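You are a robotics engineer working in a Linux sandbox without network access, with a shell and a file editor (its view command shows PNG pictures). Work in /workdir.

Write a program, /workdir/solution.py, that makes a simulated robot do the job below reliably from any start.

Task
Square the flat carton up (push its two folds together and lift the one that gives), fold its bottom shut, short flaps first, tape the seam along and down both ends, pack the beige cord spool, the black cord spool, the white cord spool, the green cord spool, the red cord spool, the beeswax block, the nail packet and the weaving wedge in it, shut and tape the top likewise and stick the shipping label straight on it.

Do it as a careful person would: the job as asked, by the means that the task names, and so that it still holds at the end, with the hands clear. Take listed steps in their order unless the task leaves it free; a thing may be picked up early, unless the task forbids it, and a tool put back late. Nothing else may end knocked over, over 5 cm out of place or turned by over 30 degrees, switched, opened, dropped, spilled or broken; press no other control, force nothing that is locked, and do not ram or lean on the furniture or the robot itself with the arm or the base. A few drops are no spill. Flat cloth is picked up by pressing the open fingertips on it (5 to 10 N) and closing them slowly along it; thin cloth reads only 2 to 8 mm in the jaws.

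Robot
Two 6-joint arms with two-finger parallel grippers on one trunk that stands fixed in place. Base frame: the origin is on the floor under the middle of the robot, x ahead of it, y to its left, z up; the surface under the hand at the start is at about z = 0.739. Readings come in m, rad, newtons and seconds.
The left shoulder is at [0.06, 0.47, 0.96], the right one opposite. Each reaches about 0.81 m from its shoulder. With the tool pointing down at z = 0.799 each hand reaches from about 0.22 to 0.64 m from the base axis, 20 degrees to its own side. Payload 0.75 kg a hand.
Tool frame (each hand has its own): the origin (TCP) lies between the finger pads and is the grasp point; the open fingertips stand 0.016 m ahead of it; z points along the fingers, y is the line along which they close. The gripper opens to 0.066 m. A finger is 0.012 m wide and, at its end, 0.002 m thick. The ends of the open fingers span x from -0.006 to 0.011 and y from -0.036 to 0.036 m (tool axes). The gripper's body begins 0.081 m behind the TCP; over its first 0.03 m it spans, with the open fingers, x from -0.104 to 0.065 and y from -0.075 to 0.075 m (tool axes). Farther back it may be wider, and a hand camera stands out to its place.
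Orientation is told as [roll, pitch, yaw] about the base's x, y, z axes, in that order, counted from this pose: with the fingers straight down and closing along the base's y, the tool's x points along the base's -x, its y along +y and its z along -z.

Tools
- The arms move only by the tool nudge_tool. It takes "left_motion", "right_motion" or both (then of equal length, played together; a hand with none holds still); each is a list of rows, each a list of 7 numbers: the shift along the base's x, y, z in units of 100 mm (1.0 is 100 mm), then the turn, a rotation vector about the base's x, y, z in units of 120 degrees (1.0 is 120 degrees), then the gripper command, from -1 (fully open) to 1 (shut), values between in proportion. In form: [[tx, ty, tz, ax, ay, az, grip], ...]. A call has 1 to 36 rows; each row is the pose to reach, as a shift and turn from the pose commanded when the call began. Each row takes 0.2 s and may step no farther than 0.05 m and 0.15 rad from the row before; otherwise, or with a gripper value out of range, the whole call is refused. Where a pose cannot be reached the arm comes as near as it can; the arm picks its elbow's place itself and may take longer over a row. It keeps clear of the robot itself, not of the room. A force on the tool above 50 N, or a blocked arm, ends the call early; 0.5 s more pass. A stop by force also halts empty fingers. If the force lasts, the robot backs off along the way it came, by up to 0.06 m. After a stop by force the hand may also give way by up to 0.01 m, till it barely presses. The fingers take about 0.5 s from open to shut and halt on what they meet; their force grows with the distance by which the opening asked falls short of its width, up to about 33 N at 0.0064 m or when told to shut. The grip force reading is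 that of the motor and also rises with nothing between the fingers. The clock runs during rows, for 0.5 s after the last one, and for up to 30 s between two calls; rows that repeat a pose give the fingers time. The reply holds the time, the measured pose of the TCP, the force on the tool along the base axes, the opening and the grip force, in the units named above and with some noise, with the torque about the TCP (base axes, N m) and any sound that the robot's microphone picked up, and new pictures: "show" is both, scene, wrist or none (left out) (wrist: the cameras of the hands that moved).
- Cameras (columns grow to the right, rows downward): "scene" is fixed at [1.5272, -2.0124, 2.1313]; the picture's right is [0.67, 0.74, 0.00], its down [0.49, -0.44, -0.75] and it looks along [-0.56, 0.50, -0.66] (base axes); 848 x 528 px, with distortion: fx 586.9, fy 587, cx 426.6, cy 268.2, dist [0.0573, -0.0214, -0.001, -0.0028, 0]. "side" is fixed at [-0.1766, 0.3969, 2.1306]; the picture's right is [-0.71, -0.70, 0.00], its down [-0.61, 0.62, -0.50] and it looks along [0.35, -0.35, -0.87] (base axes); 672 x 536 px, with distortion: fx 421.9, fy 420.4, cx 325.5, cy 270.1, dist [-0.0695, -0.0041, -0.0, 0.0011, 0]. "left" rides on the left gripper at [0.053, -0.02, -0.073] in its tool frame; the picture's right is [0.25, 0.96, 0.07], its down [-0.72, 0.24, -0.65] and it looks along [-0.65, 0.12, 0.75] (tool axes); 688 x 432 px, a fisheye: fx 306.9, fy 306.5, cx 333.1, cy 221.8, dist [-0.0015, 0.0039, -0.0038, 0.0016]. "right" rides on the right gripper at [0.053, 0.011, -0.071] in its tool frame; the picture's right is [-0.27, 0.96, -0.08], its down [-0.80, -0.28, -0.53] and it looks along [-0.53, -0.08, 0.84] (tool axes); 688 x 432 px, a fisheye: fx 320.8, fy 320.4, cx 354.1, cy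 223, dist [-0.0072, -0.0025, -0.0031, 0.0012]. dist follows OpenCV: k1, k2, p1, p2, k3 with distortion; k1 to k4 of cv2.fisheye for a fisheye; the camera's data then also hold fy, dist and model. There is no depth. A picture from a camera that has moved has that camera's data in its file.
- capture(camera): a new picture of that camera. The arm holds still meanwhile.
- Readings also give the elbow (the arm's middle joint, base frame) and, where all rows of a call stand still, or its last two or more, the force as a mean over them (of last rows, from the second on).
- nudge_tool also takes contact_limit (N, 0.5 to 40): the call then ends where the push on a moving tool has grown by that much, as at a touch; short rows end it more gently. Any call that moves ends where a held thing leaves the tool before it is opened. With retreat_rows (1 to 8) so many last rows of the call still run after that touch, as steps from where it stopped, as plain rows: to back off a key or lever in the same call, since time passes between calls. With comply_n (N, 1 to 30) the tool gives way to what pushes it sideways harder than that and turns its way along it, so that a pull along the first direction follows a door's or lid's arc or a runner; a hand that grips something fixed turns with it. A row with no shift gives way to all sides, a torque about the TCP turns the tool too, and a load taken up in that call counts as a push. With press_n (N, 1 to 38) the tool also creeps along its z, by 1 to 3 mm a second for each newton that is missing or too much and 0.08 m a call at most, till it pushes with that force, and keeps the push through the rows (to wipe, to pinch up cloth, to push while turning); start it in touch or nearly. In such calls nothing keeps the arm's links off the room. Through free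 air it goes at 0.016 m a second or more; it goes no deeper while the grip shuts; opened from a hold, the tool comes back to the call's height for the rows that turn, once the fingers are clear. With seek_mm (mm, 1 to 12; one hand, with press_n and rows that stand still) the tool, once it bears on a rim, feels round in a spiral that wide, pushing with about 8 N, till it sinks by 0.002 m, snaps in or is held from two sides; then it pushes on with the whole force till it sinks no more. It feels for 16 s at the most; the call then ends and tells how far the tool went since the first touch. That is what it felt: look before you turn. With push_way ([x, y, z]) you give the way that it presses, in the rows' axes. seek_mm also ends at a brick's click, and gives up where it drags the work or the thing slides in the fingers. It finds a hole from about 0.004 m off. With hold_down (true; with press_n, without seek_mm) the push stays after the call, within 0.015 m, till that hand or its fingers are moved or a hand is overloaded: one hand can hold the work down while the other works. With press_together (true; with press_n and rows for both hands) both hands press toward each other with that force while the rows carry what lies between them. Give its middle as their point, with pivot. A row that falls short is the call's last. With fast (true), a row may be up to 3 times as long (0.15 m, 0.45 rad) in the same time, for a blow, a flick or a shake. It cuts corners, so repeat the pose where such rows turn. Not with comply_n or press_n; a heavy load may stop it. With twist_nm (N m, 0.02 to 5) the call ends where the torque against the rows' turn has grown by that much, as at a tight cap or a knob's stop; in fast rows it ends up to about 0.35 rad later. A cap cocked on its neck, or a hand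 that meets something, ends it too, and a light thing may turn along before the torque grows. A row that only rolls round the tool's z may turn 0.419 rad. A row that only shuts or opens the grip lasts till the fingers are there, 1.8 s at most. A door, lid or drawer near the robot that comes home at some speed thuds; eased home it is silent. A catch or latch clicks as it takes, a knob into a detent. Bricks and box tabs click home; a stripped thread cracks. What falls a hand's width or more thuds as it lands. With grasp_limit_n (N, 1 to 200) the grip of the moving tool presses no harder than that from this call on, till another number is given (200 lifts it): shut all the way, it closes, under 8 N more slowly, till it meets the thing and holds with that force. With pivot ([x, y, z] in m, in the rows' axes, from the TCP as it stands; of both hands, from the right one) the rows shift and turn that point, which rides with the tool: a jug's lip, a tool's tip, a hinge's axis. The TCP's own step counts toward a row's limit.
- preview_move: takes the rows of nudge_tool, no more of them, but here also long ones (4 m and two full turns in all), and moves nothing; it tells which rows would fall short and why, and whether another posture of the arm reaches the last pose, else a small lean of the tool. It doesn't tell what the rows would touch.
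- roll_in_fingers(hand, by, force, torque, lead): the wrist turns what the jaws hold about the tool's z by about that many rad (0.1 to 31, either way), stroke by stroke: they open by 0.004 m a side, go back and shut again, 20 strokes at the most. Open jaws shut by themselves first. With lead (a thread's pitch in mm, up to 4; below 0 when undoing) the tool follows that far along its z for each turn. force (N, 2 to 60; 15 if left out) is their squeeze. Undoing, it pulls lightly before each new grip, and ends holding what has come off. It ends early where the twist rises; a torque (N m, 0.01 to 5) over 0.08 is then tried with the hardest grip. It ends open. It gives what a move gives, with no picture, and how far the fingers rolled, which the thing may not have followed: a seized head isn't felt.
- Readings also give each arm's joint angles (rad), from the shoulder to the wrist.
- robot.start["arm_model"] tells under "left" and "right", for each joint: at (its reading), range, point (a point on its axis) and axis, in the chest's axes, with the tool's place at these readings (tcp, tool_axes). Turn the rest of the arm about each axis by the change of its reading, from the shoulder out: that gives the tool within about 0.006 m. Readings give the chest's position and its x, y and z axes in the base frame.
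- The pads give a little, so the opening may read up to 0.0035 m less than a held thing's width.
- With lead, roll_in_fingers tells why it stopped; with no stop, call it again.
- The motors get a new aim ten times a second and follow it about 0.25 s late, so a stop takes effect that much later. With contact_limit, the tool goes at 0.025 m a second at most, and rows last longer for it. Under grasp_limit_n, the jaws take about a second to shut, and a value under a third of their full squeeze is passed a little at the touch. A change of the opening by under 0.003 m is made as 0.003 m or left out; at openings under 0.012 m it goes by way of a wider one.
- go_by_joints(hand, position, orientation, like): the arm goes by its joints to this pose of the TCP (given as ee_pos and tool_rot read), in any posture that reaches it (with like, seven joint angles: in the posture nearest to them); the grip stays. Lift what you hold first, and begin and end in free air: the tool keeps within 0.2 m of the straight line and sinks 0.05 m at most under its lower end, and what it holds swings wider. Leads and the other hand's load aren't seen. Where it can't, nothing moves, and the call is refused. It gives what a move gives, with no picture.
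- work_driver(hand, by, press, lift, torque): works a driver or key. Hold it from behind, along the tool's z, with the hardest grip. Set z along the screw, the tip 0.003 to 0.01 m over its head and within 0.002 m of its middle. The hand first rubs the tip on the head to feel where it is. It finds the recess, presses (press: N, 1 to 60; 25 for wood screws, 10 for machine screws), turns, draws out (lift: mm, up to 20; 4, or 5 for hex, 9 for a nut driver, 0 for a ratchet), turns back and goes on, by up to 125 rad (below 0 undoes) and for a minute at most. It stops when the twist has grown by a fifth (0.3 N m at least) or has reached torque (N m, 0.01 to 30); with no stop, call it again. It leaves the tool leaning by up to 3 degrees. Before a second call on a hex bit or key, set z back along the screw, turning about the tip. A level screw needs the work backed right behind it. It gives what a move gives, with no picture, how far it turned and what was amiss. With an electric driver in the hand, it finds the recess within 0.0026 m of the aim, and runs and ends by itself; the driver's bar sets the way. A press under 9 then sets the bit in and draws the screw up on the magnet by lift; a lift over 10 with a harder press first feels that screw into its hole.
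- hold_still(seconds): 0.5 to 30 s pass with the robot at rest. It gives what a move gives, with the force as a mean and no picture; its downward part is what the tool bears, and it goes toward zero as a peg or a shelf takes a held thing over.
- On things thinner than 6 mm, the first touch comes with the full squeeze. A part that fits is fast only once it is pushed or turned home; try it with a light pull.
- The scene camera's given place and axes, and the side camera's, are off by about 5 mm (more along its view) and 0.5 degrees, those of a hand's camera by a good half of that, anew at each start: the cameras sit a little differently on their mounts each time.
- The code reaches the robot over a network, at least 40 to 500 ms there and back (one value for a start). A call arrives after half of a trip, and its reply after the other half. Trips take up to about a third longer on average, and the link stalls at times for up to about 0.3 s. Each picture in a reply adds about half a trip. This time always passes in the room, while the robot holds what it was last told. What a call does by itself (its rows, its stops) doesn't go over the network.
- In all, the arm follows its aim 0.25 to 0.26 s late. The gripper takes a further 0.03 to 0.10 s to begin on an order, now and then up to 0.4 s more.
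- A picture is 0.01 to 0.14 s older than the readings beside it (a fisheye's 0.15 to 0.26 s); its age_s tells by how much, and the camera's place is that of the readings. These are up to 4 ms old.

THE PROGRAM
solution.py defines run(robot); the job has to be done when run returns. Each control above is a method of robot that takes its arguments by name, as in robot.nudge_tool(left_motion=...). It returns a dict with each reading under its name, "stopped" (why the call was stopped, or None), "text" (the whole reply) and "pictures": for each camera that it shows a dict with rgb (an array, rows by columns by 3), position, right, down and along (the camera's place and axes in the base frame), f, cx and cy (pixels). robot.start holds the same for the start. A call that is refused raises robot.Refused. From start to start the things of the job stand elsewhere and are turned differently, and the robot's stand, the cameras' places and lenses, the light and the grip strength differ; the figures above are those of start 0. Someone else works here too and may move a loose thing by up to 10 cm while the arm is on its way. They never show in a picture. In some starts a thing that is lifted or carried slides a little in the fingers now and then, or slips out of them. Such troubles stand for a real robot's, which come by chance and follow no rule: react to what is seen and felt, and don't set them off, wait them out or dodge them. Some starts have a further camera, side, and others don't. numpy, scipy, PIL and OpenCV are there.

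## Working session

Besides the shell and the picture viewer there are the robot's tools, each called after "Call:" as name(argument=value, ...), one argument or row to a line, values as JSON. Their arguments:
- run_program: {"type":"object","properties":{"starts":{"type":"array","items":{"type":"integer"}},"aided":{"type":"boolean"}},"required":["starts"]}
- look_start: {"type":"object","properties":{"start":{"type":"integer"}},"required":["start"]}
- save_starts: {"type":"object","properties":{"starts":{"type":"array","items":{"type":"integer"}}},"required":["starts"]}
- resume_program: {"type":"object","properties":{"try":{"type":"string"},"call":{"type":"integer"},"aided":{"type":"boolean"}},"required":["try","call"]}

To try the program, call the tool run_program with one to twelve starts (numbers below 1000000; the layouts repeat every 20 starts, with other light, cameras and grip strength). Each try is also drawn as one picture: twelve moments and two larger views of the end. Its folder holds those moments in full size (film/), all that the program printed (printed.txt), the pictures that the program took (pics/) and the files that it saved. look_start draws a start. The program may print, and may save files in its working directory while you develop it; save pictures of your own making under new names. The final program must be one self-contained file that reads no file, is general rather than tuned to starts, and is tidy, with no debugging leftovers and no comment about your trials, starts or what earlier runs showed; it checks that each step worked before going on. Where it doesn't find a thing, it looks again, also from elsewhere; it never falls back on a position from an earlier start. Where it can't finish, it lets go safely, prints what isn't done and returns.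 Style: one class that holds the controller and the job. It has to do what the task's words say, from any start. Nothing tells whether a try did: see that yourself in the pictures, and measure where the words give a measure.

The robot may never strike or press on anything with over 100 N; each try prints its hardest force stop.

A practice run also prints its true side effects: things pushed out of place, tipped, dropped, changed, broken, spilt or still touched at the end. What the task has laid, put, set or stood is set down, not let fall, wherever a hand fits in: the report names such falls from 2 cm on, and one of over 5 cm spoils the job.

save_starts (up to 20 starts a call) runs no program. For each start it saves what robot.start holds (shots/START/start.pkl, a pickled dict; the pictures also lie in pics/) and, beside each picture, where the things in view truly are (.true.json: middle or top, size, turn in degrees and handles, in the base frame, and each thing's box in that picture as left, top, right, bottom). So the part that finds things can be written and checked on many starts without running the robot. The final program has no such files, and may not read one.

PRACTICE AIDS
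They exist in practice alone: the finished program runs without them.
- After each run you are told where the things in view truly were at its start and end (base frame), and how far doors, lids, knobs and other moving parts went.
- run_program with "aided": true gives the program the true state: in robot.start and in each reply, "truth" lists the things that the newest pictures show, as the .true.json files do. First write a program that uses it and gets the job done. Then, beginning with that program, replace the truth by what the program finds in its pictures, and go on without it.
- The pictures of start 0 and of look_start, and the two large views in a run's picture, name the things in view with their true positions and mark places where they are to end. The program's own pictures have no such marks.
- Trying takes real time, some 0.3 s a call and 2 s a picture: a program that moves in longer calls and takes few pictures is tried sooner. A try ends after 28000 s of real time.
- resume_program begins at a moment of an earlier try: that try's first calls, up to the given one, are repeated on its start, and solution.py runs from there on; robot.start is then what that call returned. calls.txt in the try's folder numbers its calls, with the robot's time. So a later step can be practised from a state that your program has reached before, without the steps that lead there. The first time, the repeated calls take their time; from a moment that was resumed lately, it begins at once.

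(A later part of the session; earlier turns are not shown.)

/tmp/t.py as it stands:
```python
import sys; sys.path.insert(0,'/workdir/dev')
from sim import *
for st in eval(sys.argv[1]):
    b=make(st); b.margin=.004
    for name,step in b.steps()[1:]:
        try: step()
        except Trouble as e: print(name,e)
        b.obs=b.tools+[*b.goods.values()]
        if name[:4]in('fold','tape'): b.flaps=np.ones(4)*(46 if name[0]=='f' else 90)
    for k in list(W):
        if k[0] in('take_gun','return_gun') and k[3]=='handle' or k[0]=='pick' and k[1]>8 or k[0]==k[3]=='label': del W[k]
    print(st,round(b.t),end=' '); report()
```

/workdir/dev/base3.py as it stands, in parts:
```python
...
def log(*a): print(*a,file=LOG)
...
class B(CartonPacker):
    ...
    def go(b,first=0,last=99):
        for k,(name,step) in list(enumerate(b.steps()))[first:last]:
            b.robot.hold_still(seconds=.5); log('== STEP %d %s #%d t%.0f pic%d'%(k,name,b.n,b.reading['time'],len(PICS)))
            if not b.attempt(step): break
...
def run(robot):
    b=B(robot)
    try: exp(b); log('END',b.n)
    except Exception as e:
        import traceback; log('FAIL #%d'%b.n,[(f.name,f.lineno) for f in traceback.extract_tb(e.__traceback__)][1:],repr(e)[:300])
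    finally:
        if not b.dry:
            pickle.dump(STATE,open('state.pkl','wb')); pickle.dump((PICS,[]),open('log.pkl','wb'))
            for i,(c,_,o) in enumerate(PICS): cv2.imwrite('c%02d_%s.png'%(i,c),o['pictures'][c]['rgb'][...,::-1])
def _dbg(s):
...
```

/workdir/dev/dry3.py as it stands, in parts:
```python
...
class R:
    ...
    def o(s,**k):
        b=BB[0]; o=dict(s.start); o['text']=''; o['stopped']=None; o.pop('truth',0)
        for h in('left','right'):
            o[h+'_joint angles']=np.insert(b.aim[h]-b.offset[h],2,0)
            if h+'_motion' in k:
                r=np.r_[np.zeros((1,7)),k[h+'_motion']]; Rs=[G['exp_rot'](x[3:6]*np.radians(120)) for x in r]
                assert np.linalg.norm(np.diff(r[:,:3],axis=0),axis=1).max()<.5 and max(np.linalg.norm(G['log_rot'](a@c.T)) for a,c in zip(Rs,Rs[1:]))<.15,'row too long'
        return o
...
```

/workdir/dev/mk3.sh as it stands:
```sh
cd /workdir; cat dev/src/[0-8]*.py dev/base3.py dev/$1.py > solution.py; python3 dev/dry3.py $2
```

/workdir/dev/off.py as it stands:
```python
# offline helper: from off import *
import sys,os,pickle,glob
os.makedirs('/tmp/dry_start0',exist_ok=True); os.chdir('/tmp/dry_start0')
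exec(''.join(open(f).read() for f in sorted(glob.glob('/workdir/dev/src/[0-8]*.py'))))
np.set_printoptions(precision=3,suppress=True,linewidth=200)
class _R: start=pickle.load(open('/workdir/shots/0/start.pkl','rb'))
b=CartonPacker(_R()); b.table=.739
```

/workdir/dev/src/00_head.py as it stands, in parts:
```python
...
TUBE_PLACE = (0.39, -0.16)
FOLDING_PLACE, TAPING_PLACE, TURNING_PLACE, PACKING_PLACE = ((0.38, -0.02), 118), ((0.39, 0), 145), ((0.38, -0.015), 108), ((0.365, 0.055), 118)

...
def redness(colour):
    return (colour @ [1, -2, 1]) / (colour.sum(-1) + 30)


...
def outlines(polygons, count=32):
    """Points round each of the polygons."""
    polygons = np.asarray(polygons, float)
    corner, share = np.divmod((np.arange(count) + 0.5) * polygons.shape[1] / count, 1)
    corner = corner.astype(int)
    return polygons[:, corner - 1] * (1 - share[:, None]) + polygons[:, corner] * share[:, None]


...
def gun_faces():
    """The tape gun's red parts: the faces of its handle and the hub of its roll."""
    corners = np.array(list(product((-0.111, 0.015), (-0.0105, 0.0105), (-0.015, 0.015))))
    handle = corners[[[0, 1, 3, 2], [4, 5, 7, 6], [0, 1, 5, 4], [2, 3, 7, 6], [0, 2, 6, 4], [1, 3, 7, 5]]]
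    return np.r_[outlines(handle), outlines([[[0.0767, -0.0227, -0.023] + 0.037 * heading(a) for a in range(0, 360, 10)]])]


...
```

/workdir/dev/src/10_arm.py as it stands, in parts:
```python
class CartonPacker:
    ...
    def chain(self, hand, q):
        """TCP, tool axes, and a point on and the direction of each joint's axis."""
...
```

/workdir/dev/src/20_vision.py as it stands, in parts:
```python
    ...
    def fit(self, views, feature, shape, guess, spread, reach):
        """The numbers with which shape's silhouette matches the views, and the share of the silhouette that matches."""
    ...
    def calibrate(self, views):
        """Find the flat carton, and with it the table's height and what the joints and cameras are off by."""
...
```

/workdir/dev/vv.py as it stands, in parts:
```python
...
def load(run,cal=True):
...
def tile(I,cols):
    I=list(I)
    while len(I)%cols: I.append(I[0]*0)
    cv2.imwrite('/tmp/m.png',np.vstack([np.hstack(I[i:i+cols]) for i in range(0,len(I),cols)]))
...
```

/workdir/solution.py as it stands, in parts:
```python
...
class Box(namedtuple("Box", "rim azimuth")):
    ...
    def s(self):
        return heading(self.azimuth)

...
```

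```bash
cd /workdir && python3 - <<'E'
import sys; sys.path.insert(0,'dev'); from ed import sub
sub('00','((0.38, -0.015), 108)','((0.388, -0.015), 108)')
sub('base3.py',"            for i,(c,_,o) in enumerate(PICS): cv2.imwrite('c%02d_%s.png'%(i,c),o['pictures'][c]['rgb'][...,::-1])","            for i,(c,_,o) in enumerate(PICS): cv2.imwrite('c%02d_%s.jpg'%(i,c),o['pictures'][c]['rgb'][...,::-1])")
E
cat > dev/f19.py <<'E'
def exp(b):
    if not b.dry: b.go()
E
sh dev/mk3.sh f19; df -h /workdir | tail -1; cp /tmp/t.py dev/simall.py
```

```text
dry END 0

/dev/vda        252G  3.4G   78G   5% /
```

Call:
run_program(
  starts=[11,7,2],
  aided=true,
)

```text
start 11: the program crashed; ended at 839 s after 356 calls; force stops 0; side effects: none; picture: runs/065_start11/film.png
truly, at the start (base frame, m): flat carton middle [0.445, 0.098, 0.739], turned -89.0 degrees; beige cord spool middle [0.322, 0.342, 0.757], turned -84.0 degrees; flat carton inside top [0.401, 0.097, 0.825], turned -89.0 degrees; black cord spool middle [0.421, 0.413, 0.757], turned -47.0 degrees; white cord spool middle [0.498, 0.418, 0.757], turned -9.0 degrees; green cord spool middle [0.325, 0.413, 0.757], turned 54.0 degrees; red cord spool middle [0.406, 0.348, 0.757], turned 126.0 degrees; beeswax block middle [0.502, 0.314, 0.749], turned -100.0 degrees; nail packet middle [0.628, 0.395, 0.752], turned -69.0 degrees; weaving wedge middle [0.604, 0.262, 0.747], turned -107.0 degrees; shipping label middle [0.603, -0.284, 0.812], turned -89.0 degrees; flat carton front bottom flap middle [0.351, 0.096, 0.739], turned to 0.0 degrees (shut 90.0, open 0.0); flat carton back bottom flap middle [0.355, -0.074, 0.748], turned to 0.0 degrees (shut 90.0, open 0.0); flat carton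 left bottom flap middle [0.355, 0.131, 0.746], turned to 0.0 degrees (shut 90.0, open 0.0); flat carton back wall middle [0.449, -0.072, 0.748], turned to 178.0 degrees (shut 90.0, open 0.0); flat carton left wall middle [0.444, 0.133, 0.746], turned to 2.0 degrees (shut 90.0, open 0.0)
truly, at the end (base frame, m): flat carton middle [0.329, -0.059, 0.873], turned -34.0 degrees; beige cord spool middle [0.322, 0.342, 0.757], turned -84.0 degrees; black cord spool middle [0.421, 0.413, 0.757], turned -47.0 degrees; white cord spool middle [0.498, 0.418, 0.757], turned -9.0 degrees; green cord spool middle [0.325, 0.413, 0.757], turned 54.0 degrees; red cord spool middle [0.406, 0.348, 0.757], turned 126.0 degrees; beeswax block middle [0.502, 0.314, 0.749], turned -100.0 degrees; nail packet middle [0.628, 0.395, 0.752], turned -69.0 degrees; weaving wedge middle [0.604, 0.262, 0.747], turned -107.0 degrees; shipping label middle [0.603, -0.284, 0.812], turned -89.0 degrees; red tape gun middle [0.458, -0.415, 0.766], turned 14.0 degrees; label feeder middle [0.629, -0.283, 0.774], turned -89.0 degrees; flat carton back bottom flap middle [0.406, 0.058, 0.951], turned to 52.1 degrees (shut 90.0, open 0.0); flat carton back wall middle [0.425, 0.086, 0.873], turned to 90.1 degrees (shut 90.0, open 0.0); flat carton left bottom flap middle [0.312, 0.057, 0.922], turned to 87.5 degrees (shut 90.0, open 0.0); flat carton left wall middle [0.276, 0.081, 0.873], turned to 89.9 degrees (shut 90.0, open 0.0)
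truly, parts that move: flat carton front bottom flap turns from 90 (shut) to 0 (open) degrees: 0 at the start, 0 to 90.3 on the way, 52.3 at the end; flat carton back bottom flap turns from 90 (shut) to 0 (open) degrees: 0 at the start, 0 to 90.3 on the way, 52.1 at the end; flat carton left bottom flap turns from 90 (shut) to 0 (open) degrees: 0 at the start, 0 to 100.8 on the way, 87.5 at the end; flat carton back wall turns from 90 (shut) to 0 (open) degrees: 178 at the start, 45 to 178 on the way, 90.1 at the end; flat carton left wall turns from 90 (shut) to 0 (open) degrees: 2 at the start, 2 to 135 on the way, 89.9 at the end; flat carton right bottom flap turns from 90 (shut) to 0 (open) degrees: -0 at the start, -0 to 96.1 on the way, 87.5 at the end; flat carton back top flap turns from 90 (shut) to 0 (open) degrees: 0 at the start, 0 to 0 on the way, 0 at the end; flat carton front top flap turns from 90 (shut) to 0 (open) degrees: 0 at the start, 0 to 1.2 on the way, 1.2 at the end
Traceback (most recent call last):
  File "solution.py", line 1177, in run
    pickle.dump(STATE,open('state.pkl','wb')); pickle.dump((PICS,[]),open('log.pkl','wb'))
    ~~~~~~~~~~~^^^^^^^^^^^^^^^^^^^^^^^^^^^^^^
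_pickle.PicklingError: Can't pickle <class '<run_path>.Thing'>: import of module '<run_path>' failed

start 7: the program crashed; ended at 1015 s after 386 calls; force stops 0; side effects: none; picture: runs/065_start7/film.png
truly, at the start (base frame, m): flat carton middle [0.447, 0.066, 0.745], turned -96.0 degrees; beige cord spool middle [0.379, 0.359, 0.765], turned -93.0 degrees; flat carton inside top [0.403, 0.071, 0.831], turned -96.0 degrees; black cord spool middle [0.476, 0.272, 0.765], turned -45.0 degrees; white cord spool middle [0.536, 0.366, 0.765], turned -4.0 degrees; green cord spool middle [0.334, 0.305, 0.765], turned 31.0 degrees; red cord spool middle [0.453, 0.342, 0.765], turned 115.0 degrees; beeswax block middle [0.568, 0.27, 0.754], turned -69.0 degrees; nail packet middle [0.666, 0.356, 0.757], turned -61.0 degrees; weaving wedge middle [0.636, 0.19, 0.753], turned -95.0 degrees; shipping label middle [0.557, -0.332, 0.818], turned -96.0 degrees; flat carton back bottom flap middle [0.336, -0.093, 0.755], turned to 0.0 degrees (shut 90.0, open 0.0); flat carton front bottom flap middle [0.354, 0.076, 0.745], turned to 0.0 degrees (shut 90.0, open 0.0); flat carton left bottom flap middle [0.361, 0.11, 0.752], turned to 0.0 degrees (shut 90.0, open 0.0); flat carton back wall middle [0.43, -0.103, 0.755], turned to 178.0 degrees (shut 90.0, open 0.0); flat carton right bottom flap middle [0.337, -0.129, 0.748], turned to -0.0 degrees (shut 90.0, open 0.0)
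truly, at the end (base frame, m): flat carton middle [0.431, 0.1, 0.894], turned -56.0 degrees; beige cord spool middle [0.379, 0.359, 0.765], turned -93.0 degrees; black cord spool middle [0.481, 0.27, 0.765], turned -44.0 degrees; white cord spool middle [0.536, 0.366, 0.765], turned -4.0 degrees; green cord spool middle [0.334, 0.305, 0.765], turned 31.0 degrees; red cord spool middle [0.453, 0.342, 0.765], turned 115.0 degrees; beeswax block middle [0.568, 0.27, 0.754], turned -69.0 degrees; nail packet middle [0.666, 0.356, 0.757], turned -61.0 degrees; weaving wedge middle [0.636, 0.19, 0.753], turned -95.0 degrees; shipping label middle [0.557, -0.332, 0.818], turned -96.0 degrees; red tape gun middle [0.401, -0.435, 0.772], turned 5.0 degrees; label feeder middle [0.583, -0.335, 0.78], turned -96.0 degrees; flat carton left wall middle [0.307, 0.163, 0.839], turned to 89.9 degrees (shut 90.0, open 0.0); flat carton left top flap middle [0.26, 0.13, 0.908], turned to 1.2 degrees (shut 90.0, open 0.0); flat carton front top flap middle [0.382, 0.066, 0.966], turned to 0.5 degrees (shut 90.0, open 0.0); flat carton left bottom flap middle [0.357, 0.145, 0.801], turned to 87.4 degrees (shut 90.0, open 0.0)
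truly, parts that move: flat carton back bottom flap turns from 90 (shut) to 0 (open) degrees: 0 at the start, 0 to 90.3 on the way, 51.4 at the end; flat carton front bottom flap turns from 90 (shut) to 0 (open) degrees: 0 at the start, 0 to 90.3 on the way, 51.7 at the end; flat carton left bottom flap turns from 90 (shut) to 0 (open) degrees: 0 at the start, 0 to 102.7 on the way, 87.4 at the end; flat carton back wall turns from 90 (shut) to 0 (open) degrees: 178 at the start, 45 to 178 on the way, 90.1 at the end; flat carton right bottom flap turns from 90 (shut) to 0 (open) degrees: -0 at the start, -0 to 96.3 on the way, 87.4 at the end; flat carton left wall turns from 90 (shut) to 0 (open) degrees: 2 at the start, 2 to 135 on the way, 89.9 at the end; flat carton back top flap turns from 90 (shut) to 0 (open) degrees: 0 at the start, -0.5 to 1 on the way, -0.5 at the end; flat carton front top flap turns from 90 (shut) to 0 (open) degrees: 0 at the start, 0 to 0.5 on the way, 0.5 at the end
Traceback (most recent call last):
  File "solution.py", line 1177, in run
    pickle.dump(STATE,open('state.pkl','wb')); pickle.dump((PICS,[]),open('log.pkl','wb'))
    ~~~~~~~~~~~^^^^^^^^^^^^^^^^^^^^^^^^^^^^^^
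_pickle.PicklingError: Can't pickle <class '<run_path>.Thing'>: import of module '<run_path>' failed

start 2: the program crashed; ended at 727 s after 300 calls; force stops 0; side effects: mo carton back bottom is still touched; mo carton front bottom is still touched; picture: runs/065_start2/film.png
truly, at the start (base frame, m): flat carton middle [0.433, 0.137, 0.74], turned -85.0 degrees; beige cord spool middle [0.271, 0.438, 0.76], turned -102.0 degrees; flat carton inside top [0.389, 0.133, 0.827], turned -85.0 degrees; black cord spool middle [0.302, 0.352, 0.76], turned -36.0 degrees; white cord spool middle [0.383, 0.455, 0.76], turned 33.0 degrees; green cord spool middle [0.412, 0.342, 0.76], turned 84.0 degrees; red cord spool middle [0.45, 0.45, 0.76], turned 97.0 degrees; beeswax block middle [0.571, 0.39, 0.75], turned 93.0 degrees; nail packet middle [0.496, 0.368, 0.754], turned 106.0 degrees; weaving wedge middle [0.524, 0.504, 0.748], turned -103.0 degrees; shipping label middle [0.616, -0.234, 0.813], turned -85.0 degrees; flat carton back bottom flap middle [0.354, -0.04, 0.75], turned to 0.0 degrees (shut 90.0, open 0.0); flat carton front bottom flap middle [0.34, 0.129, 0.74], turned to 0.0 degrees (shut 90.0, open 0.0); flat carton left bottom flap middle [0.341, 0.164, 0.747], turned to 0.0 degrees (shut 90.0, open 0.0); flat carton back wall middle [0.448, -0.032, 0.75], turned to 178.0 degrees (shut 90.0, open 0.0); flat carton left wall middle [0.43, 0.172, 0.747], turned to 2.0 degrees (shut 90.0, open 0.0)
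truly, at the end (base frame, m): flat carton middle [0.343, -0.084, 0.875], turned -33.0 degrees; beige cord spool middle [0.271, 0.438, 0.76], turned -102.0 degrees; flat carton inside top [0.39, -0.011, 0.919], turned -33.0 degrees; black cord spool middle [0.302, 0.352, 0.76], turned -36.0 degrees; white cord spool middle [0.383, 0.455, 0.76], turned 33.0 degrees; green cord spool middle [0.412, 0.342, 0.76], turned 84.0 degrees; red cord spool middle [0.45, 0.45, 0.76], turned 97.0 degrees; beeswax block middle [0.571, 0.39, 0.75], turned 93.0 degrees; nail packet middle [0.496, 0.368, 0.754], turned 106.0 degrees; weaving wedge middle [0.524, 0.504, 0.748], turned -103.0 degrees; shipping label middle [0.616, -0.234, 0.813], turned -85.0 degrees; flat carton left bottom flap middle [0.324, 0.031, 0.922], turned to 89.7 degrees (shut 90.0, open 0.0); flat carton back bottom flap middle [0.415, 0.025, 0.925], turned to 90.0 degrees (shut 90.0, open 0.0); flat carton front bottom flap middle [0.366, -0.048, 0.925], turned to 90.0 degrees (shut 90.0, open 0.0); flat carton left wall middle [0.288, 0.055, 0.875], turned to 89.3 degrees (shut 90.0, open 0.0); flat carton back wall middle [0.438, 0.061, 0.875], turned to 90.7 degrees (shut 90.0, open 0.0)
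truly, parts that move: flat carton back bottom flap turns from 90 (shut) to 0 (open) degrees: 0 at the start, -0.1 to 90.3 on the way, 90 at the end; flat carton front bottom flap turns from 90 (shut) to 0 (open) degrees: 0 at the start, -0.5 to 90.3 on the way, 90 at the end; flat carton left bottom flap turns from 90 (shut) to 0 (open) degrees: 0 at the start, 0 to 99.4 on the way, 89.7 at the end; flat carton back wall turns from 90 (shut) to 0 (open) degrees: 178 at the start, 45 to 178 on the way, 90.7 at the end; flat carton left wall turns from 90 (shut) to 0 (open) degrees: 2 at the start, 2 to 135 on the way, 89.3 at the end; flat carton right bottom flap turns from 90 (shut) to 0 (open) degrees: -0 at the start, -0 to 97.2 on the way, 89.7 at the end; flat carton back top flap turns from 90 (shut) to 0 (open) degrees: 0 at the start, 0 to 0 on the way, 0 at the end; flat carton front top flap turns from 90 (shut) to 0 (open) degrees: 0 at the start, 0 to 0 on the way, 0 at the end
Traceback (most recent call last):
  File "solution.py", line 1177, in run
    pickle.dump(STATE,open('state.pkl','wb')); pickle.dump((PICS,[]),open('log.pkl','wb'))
    ~~~~~~~~~~~^^^^^^^^^^^^^^^^^^^^^^^^^^^^^^
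_pickle.PicklingError: Can't pickle <class '<run_path>.Thing'>: import of module '<run_path>' failed
```

```bash
cd /workdir; for d in runs/065*; do echo $d; grep -E '^(==|TROUBLE|FAIL|END|SOUNDS)' $d/log.txt | cut -c1-200; done
```

```text
runs/065_start11
== STEP 0 find the things #1 t1 pic0
== STEP 1 square the carton up #87 t175 pic26
TROUBLE #113 [('square_up', 709), ('open_up', 699)] Trouble('the carton did not open')
TROUBLE #148 [('square_up', 709), ('open_up', 699)] Trouble('the carton did not open')
== STEP 2 fold the bottom #189 t455 pic32
== STEP 3 tape the bottom #219 t557 pic36
TROUBLE #278 [('tape', 939)] Trouble('the tape gun slid in the fingers')
TROUBLE #317 [('tape', 936), ('take_gun', 891), ('ready', 427)] Trouble('the right arm has no posture for the way from [ 0.414 -0.448  0.945]')
TROUBLE #348 [('tape', 936), ('take_gun', 891), ('ready', 427)] Trouble('the right arm has no posture for the way from [ 0.414 -0.448  0.945]')
END 356
runs/065_start2
== STEP 0 find the things #1 t1 pic0
== STEP 1 square the carton up #87 t179 pic26
== STEP 2 fold the bottom #119 t300 pic28
== STEP 3 tape the bottom #149 t402 pic32
SOUNDS  rip, rip rip snap
TROUBLE #222 [('tape', 956), ('return_gun', 908), ('move', 389)] Trouble('the right wrist cannot follow the way to [ 0.5   -0.38   0.886]')
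TROUBLE #267 [('tape', 936), ('take_gun', 889)] Trouble('the tape gun is not to be seen')
TROUBLE #295 [('tape', 936), ('take_gun', 889)] Trouble('the tape gun is not to be seen')
END 300
runs/065_start7
== STEP 0 find the things #1 t1 pic0
== STEP 1 square the carton up #87 t190 pic26
TROUBLE #112 [('square_up', 709), ('open_up', 699)] Trouble('the carton did not open')
== STEP 2 fold the bottom #157 t402 pic30
== STEP 3 tape the bottom #187 t509 pic34
SOUNDS  rip rip rip
== STEP 4 turn the carton over #270 t717 pic52
TROUBLE #338 [('turn_over', 848), ('bring', 802), ('find_box', 621)] Trouble('the carton is not to be seen')
TROUBLE #358 [('turn_over', 833), ('bring', 802), ('find_box', 621)] Trouble('the carton is not to be seen')
TROUBLE #378 [('turn_over', 833), ('bring', 802), ('find_box', 621)] Trouble('the carton is not to be seen')
END 386
```

```bash
cd /workdir && cat >> dev/off.py <<'E'
import types; sys.modules['cp']=_m=types.ModuleType('cp'); log=lambda *a:0
for _c in (Thing,Box,Step): _c.__module__='cp'; setattr(_m,_c.__name__,_c)
E
cat >> dev/base3.py <<'E'
import types; sys.modules['cp']=_m=types.ModuleType('cp')
for _c in (Thing,Box,Step): _c.__module__='cp'; setattr(_m,_c.__name__,_c)
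E
cat > dev/lg.sh <<'E'
# lg.sh run from-pattern to-pattern : squeezed log
sed -n "/$2/,/$3/p" /workdir/runs/$1/log.txt | tr -s ' ' | sed 's/\[ /[/g; s/ None//g' | cut -c1-${W:-160}
E
sh dev/lg.sh 065_start11 'STEP 0' 'STEP 2' | sed 's/\[0\.[0-9]*, [-0-9.]*, [0-9.]*\]//'; grep -n "self.dbg" runs/065_start11/solution.py | sed -n 2,9p | cut -c1-120
```

```text
== STEP 0 find the things #1 t1 pic0
cal [0.443 0.09 0.735 0.247] 0.9670905011219147
== STEP 1 square the carton up #87 t175 pic26
room [0.4 0.085 0.735 0. ] 0.006
#92 L661 l [-2 1 -3] r [-2 -1 -4] 0  -90.0 bW=178 lW=2
flat [0.404 0.087 0.735 -0.803] 0.8350515463917526
#105 L689 l [0 1 2] r [2 -2 0] 0  -90.0 lW=2 rW=2
#106 L691 l [0 -2 0] r [1 1 -1] 0  -90.0 lW=2 rW=2
#109 L692 l [0 -2 1] r [0 0 0] 0  -90.0 lW=2 rW=2
#110 L693 l [4 -4 3] r [-1 0 0] 0  -90.0 bW=178 lW=2 rW=2
#111 L694 l [4 -4 3] r [-2 0 0] 0  -90.0 bW=178 lW=2 rW=2
#112 L696 l [10 1 6] r [-3 -6 -4] 6  -91.0 bW=167 lW=13 rW=13
span 0.4096202448632963 0.4048342126082381
TROUBLE #113 [('square_up', 709), ('open_up', 699)] Trouble('the carton did not open')
room [0.4 0.085 0.735 -0. ] 0.006
#126 L661 l [-3 2 -5] r [-2 -3 -2] 0  -90.0 bW=178 lW=2 rW=2
flat [0.399 0.095 0.735 -0.648] 0.890625
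#139 L689 l [1 0 2] r [0 2 0] 0  -90.0 lW=2 rW=2
#140 L691 l [2 0 0] r [0 1 -1] 0  -90.0 lW=2 rW=2
#144 L692 l [2 0 0] r [0 -1 1] 0  -90.0 lW=2 rW=2
#145 L693 l [4 -4 2] r [-5 0 -5] 0  -90.0 bW=178 lW=2 rW=2
#146 L694 l [6 -5 3] r [-5 0 -5] 0  -90.0 bW=178 lW=2 rW=2
#147 L696 l [6 3 1] r [-4 -9 -10] 10  -90.0 lW=2 rW=2
span 0.4098498359618769 0.4098637533772384
TROUBLE #148 [('square_up', 709), ('open_up', 699)] Trouble('the carton did not open')
room [0.4 0.085 0.735 -0. ] 0.006
#161 L661 l [2 -2 1] r [-1 -2 -2] 0  -90.0 bW=178 lW=2 rW=2
flat [0.398 0.079 0.735 -1.161] 0.8894736842105263
#174 L689 l [0 2 1] r [-1 1 0] 0  -90.0 lW=2 rW=2
#175 L691 l [1 0 0] r [1 0 -1] 0  -90.0 lW=2 rW=2
#175 L692 l [1 0 0] r [1 0 -1] 0  -90.0 lW=2 rW=2
#176 L693 l [4 -2 3] r [2 2 1] 0  -91.0 bW=178 lW=2 rW=2
#177 L694 l [5 -2 3] r [3 3 2] 0  -90.0 bW=178 lW=2 rW=2
#178 L696 l [4 -1 1] r [1 0 -1] 0  -91.0 bW=151 lW=29 rW=29
span 0.4088148637638532 0.39794981431166476
#179 L700 l [1 0 -1] r [1 -1 3] 0  -90.0 bW=91 lW=89 rW=89
#180 L701 l [2 3 -4] r [2 -3 0] 46  -90.0 bW=45 lW=135 rW=135
#182 L703 l [2 0 0] r [0 4 4] 0  -89.0 bW=89 lW=91 rW=91
#183 L731 l [1 -1 -1] r [0 1 0] 0  -89.0 lW=88 rW=88
#186 L735 l [5 0 0] r [3 -1 0] 0  -90.0 lW=82 rW=82
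#187 L737 l [0 0 1] r [2 -1 -1] 90  -61.0 
#188 L738 l [0 2 2] r [1 -1 -7] 90  -61.0 
== STEP 2 fold the bottom #189 t455 pic32
661:        self.both(slide, speed=0.03); self.dbg()
689:        self.both([[step._replace(push=-3 * Z) for step in self.beside_folds(flat, 0.01, -0.003)]], speed=0.02, hold
691:        self.both([opened(2, 0, 0.008)]); self.dbg()
692:        self.settle("right"); self.dbg()
693:        self.both([opened(2, force) for force in (0, 5, 9)], speed=0.02, hold=1); self.dbg()
694:        self.both([opened(2, 21)], hold=1); self.dbg()
696:        self.both([opened(*state) for state in ((6, 21), (10, 20), (14, 15), (20, 12), (30, 7))], speed=0.025); self
700:        self.both([opened(angle, 140 / angle) for angle in range(40, 91, 10)], speed=0.04); self.dbg()
```

```bash
cd /workdir && for s in 7 2; do sh dev/lg.sh 065_start$s 'STEP 0' 'STEP 2' | sed 's/\[0\.[0-9]*, [-0-9.]*, [0-9.]*\]//' | grep -E 'cal|L689|L69[2346]|span'; done; sh dev/lg.sh 065_start7 'STEP 2' 'TROUBLE'
```

```text
cal [0.456 0.057 0.742 -6.874] 0.9441427463149729
#103 L689 l [-1 0 2] r [-3 -1 1] 0  -94.0 lW=2 rW=2
#108 L692 l [0 1 0] r [1 -2 0] 0  -94.0 lW=2 rW=2
#109 L693 l [3 -4 3] r [-5 -1 -3] 0  -94.0 bW=178 lW=2 rW=2
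#110 L694 l [3 -3 4] r [-4 -1 -3] 0  -94.0 bW=178 lW=2 rW=2
#111 L696 l [7 5 1] r [-3 -7 -6] 11  -93.0 lW=2 rW=2
span 0.4126589476957549 0.4114657839778192
#138 L689 l [-1 1 2] r [-2 0 0] 0  -89.0 lW=2 rW=2
#143 L692 l [1 -1 0] r [0 0 0] 0  -89.0 lW=2 rW=2
#144 L693 l [5 -2 3] r [-3 -1 -1] 0  -89.0 bW=178 lW=2 rW=2
#145 L694 l [5 -1 3] r [-2 0 -1] 0  -89.0 bW=178 lW=2 rW=2
#146 L696 l [7 1 2] r [-6 -2 -6] 0  -90.0 bW=153 lW=27 rW=27
span 0.4128044767322124 0.4015343824433924
cal [0.435 0.136 0.736 4.867] 0.9779116465863453
#104 L689 l [-2 0 1] r [0 -1 1] 0  -91.0 lW=2 rW=2
#105 L692 l [2 -2 1] r [1 1 0] 0  -91.0 lW=2 rW=2
#106 L693 l [5 -1 1] r [4 2 2] 0  -91.0 bW=178 lW=2 rW=2
#107 L694 l [6 -2 1] r [4 2 2] 0  -91.0 bW=178 lW=2 rW=2
#108 L696 l [3 0 1] r [1 2 1] 0  -91.0 bW=151 lW=29 rW=29
span 0.41050374930595646 0.39777052671836854
== STEP 2 fold the bottom #157 t402 pic30
box [0.386, -0.02, 119.692, 88.346, 0.532, 1.268, 0.523, 1.76] 0.84
#169 L619 l [0 1 1] r [2 0 -1] 90 [0.376, -0.012, 0.924] -59.0 fB=1 rW=88
#174 L775 l [-1 0 2] r [8 -5 3] 90 [0.382, -0.016, 0.924] -60.0 bW=92 lB=103 rB=96 rW=88
#177 L782 l [4 3 3] r [2 0 2] 90 [0.386, -0.013, 0.924] -60.0 bW=92 fB=40 lB=102 rB=96
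#178 L783 l [2 0 -3] r [-1 3 1] 90 [0.382, -0.011, 0.924] -59.0 fB=40 lB=88 rB=85 rW=89
#179 L784 l [1 0 -2] r [0 1 -4] 90 [0.379, -0.013, 0.924] -59.0 bW=91 fB=89 rW=89
#182 L791 l [-2 -3 -1] r [1 0 -5] 90 [0.379, -0.013, 0.924] -59.0 bB=53 fB=89 rB=91 rW=89
#183 L792 l [-4 -3 -3] r [-2 1 1] 90 [0.379, -0.013, 0.924] -59.0 bB=54 bW=91 fB=52 lB=88 rB=88
#184 L793 l [7 3 7] r [-1 0 1] 90 [0.366, -0.021, 0.924] -58.0 bB=85 bW=91 fB=78
#185 L794 l [7 3 5] r [-1 0 1] 90 [0.366, -0.021, 0.924] -58.0 bB=88 bW=91 fB=79
#186 L795 l [-1 0 -3] r [-1 0 1] 90 [0.368, -0.019, 0.924] -58.0 bB=50 bW=91 fB=52 lB=88 rB=88
== STEP 3 tape the bottom #187 t509 pic34
box [0.378, -0.026, 121.306, 89.472, 88.043, 50.99, 86.359, 50.366] 0.86
#199 L619 l [1 0 0] r [1 -1 -1] 90 [0.368, -0.019, 0.924] -58.0 bB=50 fB=52 lB=88 rB=88 rW=89
box [0.39, 0.0, 143.932, 89.358, 84.284, 50.967, 81.719, 50.168] 0.85
#216 L619 l [0 -1 0] r [0 1 -1] 90 [0.381, 0.007, 0.924] -35.0 bB=50 fB=51 lB=87 rB=87
#218 L935 l [-3 -3 5] r [0 1 -1] 90 [0.38, 0.006, 0.924] -35.0 
gun at [0.363 -0.457 4.542] 0.94
hover [0.358 -0.46 3.167] 0.74
gun [-0. -0.001 0.002 -0.001 -0.028 0.002] 0.36
 true c [0.04 -0.024 0.003] h [-0.054 -0.009 0.001]
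gun [-0.016 -0.002 -0.009 -0.001 0.108 0.004] 0.47
 true c [0.04 -0.023 0.011] h [-0.054 -0.008 0.005]
gun [0.002 0.002 -0.002 -0.001 -0.008 0.001] 0.31
 true c [0.034 -0.018 0.013] h [-0.06 -0.003 0.008]
gun [-0.003 -0.002 0.003 -0.001 -0.04 0.008] 0.54
 true c [0.036 -0.004 0.008] h [-0.058 0.011 0.003]
 TEXT #248: heard: rip
 TEXT #249: heard: rip
#249 L942 l [-3 -3 5] r [7 -8 -2] 90 [0.38, 0.005, 0.924] -35.0 
gun [0. -0. 0.007 -0.001 0.099 -0.003] 0.53
 true c [0.034 -0.008 0.008] h [-0.056 0.019 -0.008]
 TEXT #253: heard: rip
#253 L945 l [-3 -1 5] r [-2 2 0] 90 [0.378, 0.003, 0.924] -35.0 fB=53
#254 L946 l [-3 -1 5] r [6 -1 -6] 90 [0.378, 0.003, 0.924] -35.0 fB=53
#261 L952 l [-3 -2 5] r [1 1 -5] 90 [0.382, 0.0, 0.924] -35.0 bW=89 fB=53
SOUNDS rip rip rip
gun [0.002 0.001 -0. -0. 0.023 0.002] 0.43
 true c [0.039 -0.002 0.005] h [-0.056 0.01 0.005]
== STEP 4 turn the carton over #270 t717 pic52
box [0.391, -0.006, 144.569, 89.549, 83.687, 52.045, 86.304, 52.53] 0.85
#283 L619 l [0 0 0] r [1 -1 -1] 90 [0.382, 0.001, 0.924] -34.0 bB=52 fB=52 lB=88 rB=88
box [0.389, -0.015, 110.783, 90.053, 87.687, 52.91, 87.202, 50.59] 0.87
#301 L619 l [0 3 -1] r [0 -1 -2] 90 [0.38, -0.008, 0.924] -69.0 bB=51 fB=52 lB=87 rB=87
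box [0.374, -0.03, 104.98, 88.257, 85.898, 37.849, 83.624, 36.51] 0.4
#321 L619 l [0 1 -1] r [0 1 -2] 126 [0.378, -0.013, 0.801] -73.0 lT=1
box [0.358, 0.037, 118.913, 92.42, -0.67, -15.024, -1.645, -3.19] 0.36
#338 L619 l [0 2 0] r [0 0 1] 129 [0.399, 0.078, 0.805] -56.0 lT=1
TROUBLE #338 [('turn_over', 848), ('bring', 802), ('find_box', 621)] Trouble('the carton is not to be seen')
```

```bash
cd /workdir && sh dev/lg.sh 065_start2 'STEP 3' 'TROUBLE' | tail -n +4;  sh dev/lg.sh 065_start11 'STEP 3' '#317' | tail -n +6; grep -h -B0 'heard' runs/05[013]_start0/log.txt | tr -s ' ' | tr '\n' ' '; cat dev/f8.py dev/f9.py dev/f11.py
```

```text
box [0.389, -0.001, 145.136, 89.168, 83.494, 47.921, 86.082, 48.576] 0.87
#178 L619 l [-2 0 -1] r [1 -1 -3] 90 [0.387, 0.0, 0.919] -35.0 bB=49 fB=50 lB=87 rB=87
#180 L935 l [-3 -1 2] r [1 -1 -3] 90 [0.387, -0.001, 0.919] -35.0 
gun at [0.45 -0.387 15.987] 0.92
hover [0.448 -0.389 14.609] 0.58
gun [-0.015 -0.003 -0.009 0. 0.114 0.01 ] 0.43
 true c [0.04 -0.019 -0.003] h [-0.054 -0.004 -0.004]
gun [0.004 -0.001 0.017 0.001 -0.373 -0.001] 0.64
 true c [0.039 -0.02 0.003] h [-0.053 -0.001 -0.009]
gun [0.003 -0.002 0.024 -0.001 -0.376 0.004] 0.59
 true c [0.04 -0.017 0.002] h [-0.053 0.002 -0.01 ]
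gun [0.011 0. 0. 0.001 -0.011 -0. ] 0.57
 true c [0.046 -0.014 0.001] h [-0.047 0.004 -0.013]
 TEXT #210: heard: rip, rip
#211 L942 l [-3 -2 2] r [-1 -2 -6] 90 [0.386, -0.001, 0.919] -35.0 
 TEXT #212: heard: rip
gun [0.013 0.001 -0.002 0.001 0.034 -0.01 ] 0.59
 true c [0.046 -0.016 0. ] h [-0.046 0.004 -0.012]
 TEXT #215: heard: snap
#215 L945 l [-1 1 3] r [-2 3 -1] 90 [0.385, -0.002, 0.919] -35.0 
#216 L946 l [-4 -3 2] r [20 -10 -7] 90 [0.386, 0.0, 0.919] -35.0 
#218 L952 l [-2 -2 2] r [-2 1 -4] 90 [0.387, 0.001, 0.919] -35.0 
SOUNDS rip, rip rip snap
gun [-0.002 0. 0.021 -0. 0.695 0.001] 0.31
 true c [0.05 -0.008 -0.002] h [-0.045 -0.004 -0.011]
TROUBLE #222 [('tape', 956), ('return_gun', 908), ('move', 389)] Trouble('the right wrist cannot follow the way to [0.5 -0.38 0.886]')
#250 L935 l [-2 -2 3] r [1 -2 0] 90 
gun at [0.416 -0.432 11.722] 0.92
hover [0.412 -0.433 10.289] 0.5
gun [0. 0.001 -0. -0.001 0.009 0.001] 0.41
 true c [0.049 -0.022 0.002] h [-0.045 -0.007 0. ]
gun [0. -0.002 0.016 -0.001 -0.224 0.005] 0.63
 true c [0.048 -0.027 0.007] h [-0.045 -0.009 -0.001]
gun [0.002 -0.001 0.005 -0.001 -0.103 0.005] 0.47
 true c [0.038 -0.026 0.015] h [-0.055 -0.009 0.008]
gun [0.001 -0. 0.013 -0.001 -0.17 0.006] 0.63
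 true c [0.037 -0.015 0.014] h [-0.058 0.002 0.007]
TROUBLE #278 [('tape', 939)] Trouble('the tape gun slid in the fingers')
gun [0.001 -0.001 0.013 -0.001 -0.176 0.007] 0.65
 true c [0.037 -0.016 0.014] h [-0.057 0.001 0.007]
box [0.385, -0.001, 144.901, 89.56, 83.441, 50.576, 85.773, 52.425] 0.86
#306 L619 l [-2 2 -1] r [-1 -1 -1] 90 bB=52 fB=52 lB=88 rB=88
#308 L935 l [-3 -2 2] r [-1 -1 -1] 90 
gun at [0.414 -0.448 15.687] 0.93
TROUBLE #317 [('tape', 936), ('take_gun', 891), ('ready', 427)] Trouble('the right arm has no posture for the way from [0.414 -0.448 0.945]')
 TEXT #77: heard: rip --  TEXT #78: heard: rip, rip --  TEXT #85: heard: rip, rip, rip, rip --  TEXT #92: heard: snap --  TEXT #91: heard: rip --  TEXT #93: heard: rip, snap def exp(b):
    b.resume('049_start0',71); box=Box(np.array([.391,-.051,b.table+.1869]),176)
    g=lambda *a,**k:b.roller(box,*a,**k)._replace(at=np.array([-.185,-.0375,.008]))
    p1=[g(-.165,.04,10),g(-.155,-.06,0)]; p2=[g(-.136,-.06,0,8)]; p3=[g(-.136,-.035,0,7,-1)]; p4=[g(-.136,-.004,5,6,-1),g(-.134,.012,10,2.5)]; p5=[g(-.115,.014,10,1,2),g(-.1,.012,10,1,6),g(-.05,.012,10,1,6)]
    b.ready('right',p1+p2+p3+p4+p5+[g(.12,.012,45),g(.136,-.06,45)],.7); b.say('right'); b.cap('right'); b.gun()
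    b.mv(right=p1)
    for p in(p2,p3,p4,p5): b.mv(right=p,speed=.025,hold=2); b.gun()
    b.cap('scene','side','left')
def exp(b):
    b.resume('050_start0',81); box=Box(np.array([.391,-.052,b.table+.1869]),177)
    g=lambda *a,**k:b.roller(box,*a,**k)._replace(at=np.array([-.179,-.0375,.002]))
    S=b.side_hold
    b.mv(left=[b.seam_hold(box,.03,0),S(box,.03,0)],speed=.1); b.mv(left=[S(box,0,12)]); b.cap('left')
    b.mv(right=[g(-.045,.012,10,1,7),g(.04,.012,15,1,7),g(.118,.012,45,1,7)],speed=.04); b.gun(); b.cap('left')
    b.mv(right=[g(.130,.010,48,-1,5),g(.136,0,50,-5,2),g(.136,-.02,50,-8,1)],speed=.025,hold=2); b.gun()
    b.mv(right=[g(.136,-.035,50,-8,1)],speed=.025,hold=2)
    b.mv(right=[g(.136,-.05,50,-8,1)],speed=.025,hold=2); b.gun();b.cap('left','side')
    for l in(40,30,20): b.mv(right=[g(.136,-.05,l,-6,1)],speed=.025,spin=.2); b.gun()
    b.cap('left')
def exp(b):
    b.resume('051_start0',86); box=Box(np.array([.391,-.052,b.table+.1869]),177)
    g=lambda *a,**k:b.roller(box,*a,**k)._replace(at=np.array([-.179,-.0375,-.004]))
    S=lambda f,d=16:b.side_hold(box,0,0)._replace(push=-d*Z+f*box.s)
    b.mv(right=[g(.12,.012,50,0,3),g(.142,.012,55),g(.142,-.016,55)],left=S(0),speed=.025); b.gun()
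    for f in(3,5,7,9):
        b.mv(right=g(.136,-.016,55,-f),left=S(f*.6),speed=.025,hold=2)
        if 'rip' in b.reading['text']: break
    b.mv(right=[g(.136,-.04,55,-f,1)],speed=.025,hold=2); b.gun()
    for l in(45,40,35,30):
        b.mv(right=[g(.136,-.04,l,-f,0)],speed=.025,spin=.2)
        if 'snap' in b.reading['text']: break
    b.mv(right=[g(.14,-.04,45),g(.17,-.04,45),g(.17,.06,25),g(0,.1,10)],left=S(0,8),speed=.08)
    b.cap('side')
```

```bash
cd /workdir && ls runs/065_start2/pics | sed -n '80,110p' | tr '\n' ' '; grep -n capture runs/065_start2/calls.txt | sed -n '41,52p' | cut -c1-50; sed -n '244,254p' runs/065_start7/calls.txt | cut -c1-100
```

```text
199_right.png 208_left.json 208_left.png 211_left.json 211_left.png 214_right.json 214_right.png 217_right.json 217_right.png 223_right.json 223_right.png 226_right.json 226_right.png 229_right.json 229_right.png 235_right.json 235_right.png 239_right.json 239_right.png 242_right.json 242_right.png 245_right.json 245_right.png 250_right.json 250_right.png 256_right.json 256_right.png 265_right.json 265_right.png 270_right.json 270_right.png 183:183 489.2 s capture
186:186 492.2 s capture
189:189 495.0 s capture
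194:194 509.6 s capture
198:198 514.5 s capture
201:201 519.8 s capture
204:204 525.0 s capture
208:208 534.3 s capture
214:214 553.5 s capture
222:222 576.3 s capture
227:227 580.9 s capture
230:230 588.6 s capture
244 644.5 s nudge_tool
245 645.8 s hold_still
246 646.0 s capture
247 649.2 s nudge_tool
248 657.1 s nudge_tool
249 658.4 s nudge_tool
250 664.6 s nudge_tool
251 665.9 s hold_still
252 666.1 s capture
253 674.2 s nudge_tool
254 677.7 s nudge_tool
```

```bash
cd /workdir && cat > dev/gunpics.py <<'E'
from vv import *
G=[]
for st in (2,7,11):
    b,V,T=load(f'064_start{st}',0); b.calibrate(V[:8]+V[12:20])
    for f in sorted(glob.glob(f'/workdir/runs/065_start{st}/pics/*right.png')):
        im=cv2.GaussianBlur(np.float32(cv2.imread(f)[...,::-1]),(0,0),.7)
        if (redness(im[:60,100:180])>.15).mean()>.7: G.append((b,V[0]._replace(colour=im),f[-30:]))
b,V,T=load('062_start0')
G+=[(b,V[i]._replace(colour=cv2.GaussianBlur(np.float32(b.rgb[i]),(0,0),.7)),'062') for i in(1,2)]
E
cat > /tmp/u.py <<'E'
import sys; sys.path.insert(0,'/workdir/dev')
from gunpics import *
print(len(G)); I=[]
for b,v,f in [G[i] for i in (1,2,6,8)]:
    I.append(np.vstack([cv2.resize(np.uint8(x),None,fx=.5,fy=.5) for x in (v.colour[...,::-1],cv2.applyColorMap(np.uint8(np.clip(redness(v.colour)*400+40,0,255)),2))]))
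tile(I,4)
E
python3 /tmp/u.py
```

```text
19
```

View /tmp/m.png

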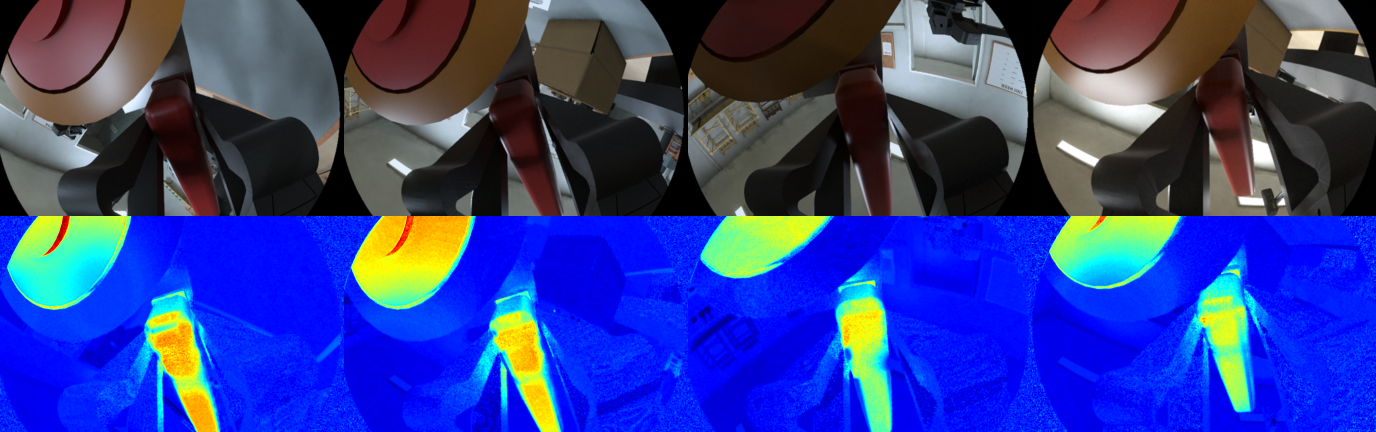

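```bash
cd /workdir && cat > /tmp/u.py <<'E'
import sys; sys.path.insert(0,'/workdir/dev')
from gunpics import *
I=[]
for k,(b,v,f) in enumerate(G):
    p,R=b.chain('right',v.q+b.offset['right'])[:2]
    x,m=b.fit([v],redness,lambda x:p+(outlines(gun_faces()[-1:],96)+x)@R.T,[0,0,0],[.02,.02,.02],90); print(k,f[-26:],(x*1000).round(1),round(m,2))
def g(i): x=np.log(G[i][1].colour.mean(-1)+5); return np.uint8(np.clip(128+250*(x-cv2.GaussianBlur(x,(0,0),4)),0,255))
tile([np.dstack([g(a),g(c),g(c)]) for a,c in((0,3),(7,10))],2)
E
python3 /tmp/u.py
```

```text
0 _start2/pics/239_right.png [ 3.  -7.8  3.6] 0.72
1 _start2/pics/242_right.png [  5.1 -10.1   8.2] 0.63
2 _start2/pics/245_right.png [  5.1 -10.2   8.4] 0.68
3 _start2/pics/250_right.png [11.8 -5.3  5.3] 0.57
4 _start2/pics/256_right.png [11.8 -7.9  3.3] 0.7
5 _start2/pics/265_right.png [16.1  9.4 -1.4] 0.63
6 _start2/pics/270_right.png [16.1  9.3 -1.2] 0.65
7 _start7/pics/281_right.png [ 0.6 -8.7 11.4] 0.77
8 _start7/pics/288_right.png [ -1.  -10.6  13.2] 0.66
9 _start7/pics/292_right.png [-1.  -9.7 12.3] 0.72
10 _start7/pics/299_right.png [ -0.2 -17.   14.4] 0.67
11 _start7/pics/312_right.png [ 2.7  1.9 -2. ] 0.67
12 start11/pics/314_right.png [-0.7 -9.2  9.8] 0.73
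13 start11/pics/317_right.png [ -1.5 -11.7  13.2] 0.75
14 start11/pics/320_right.png [ -1.5 -11.5  13.2] 0.73
15 start11/pics/324_right.png [ -1.7 -11.7  13.3] 0.73
16 start11/pics/329_right.png [ -1.7 -11.8  13.3] 0.75
17 062 [ 2.1 -8.6  7.9] 0.72
18 062 [ 8.3 -2.4 10.7] 0.61
```

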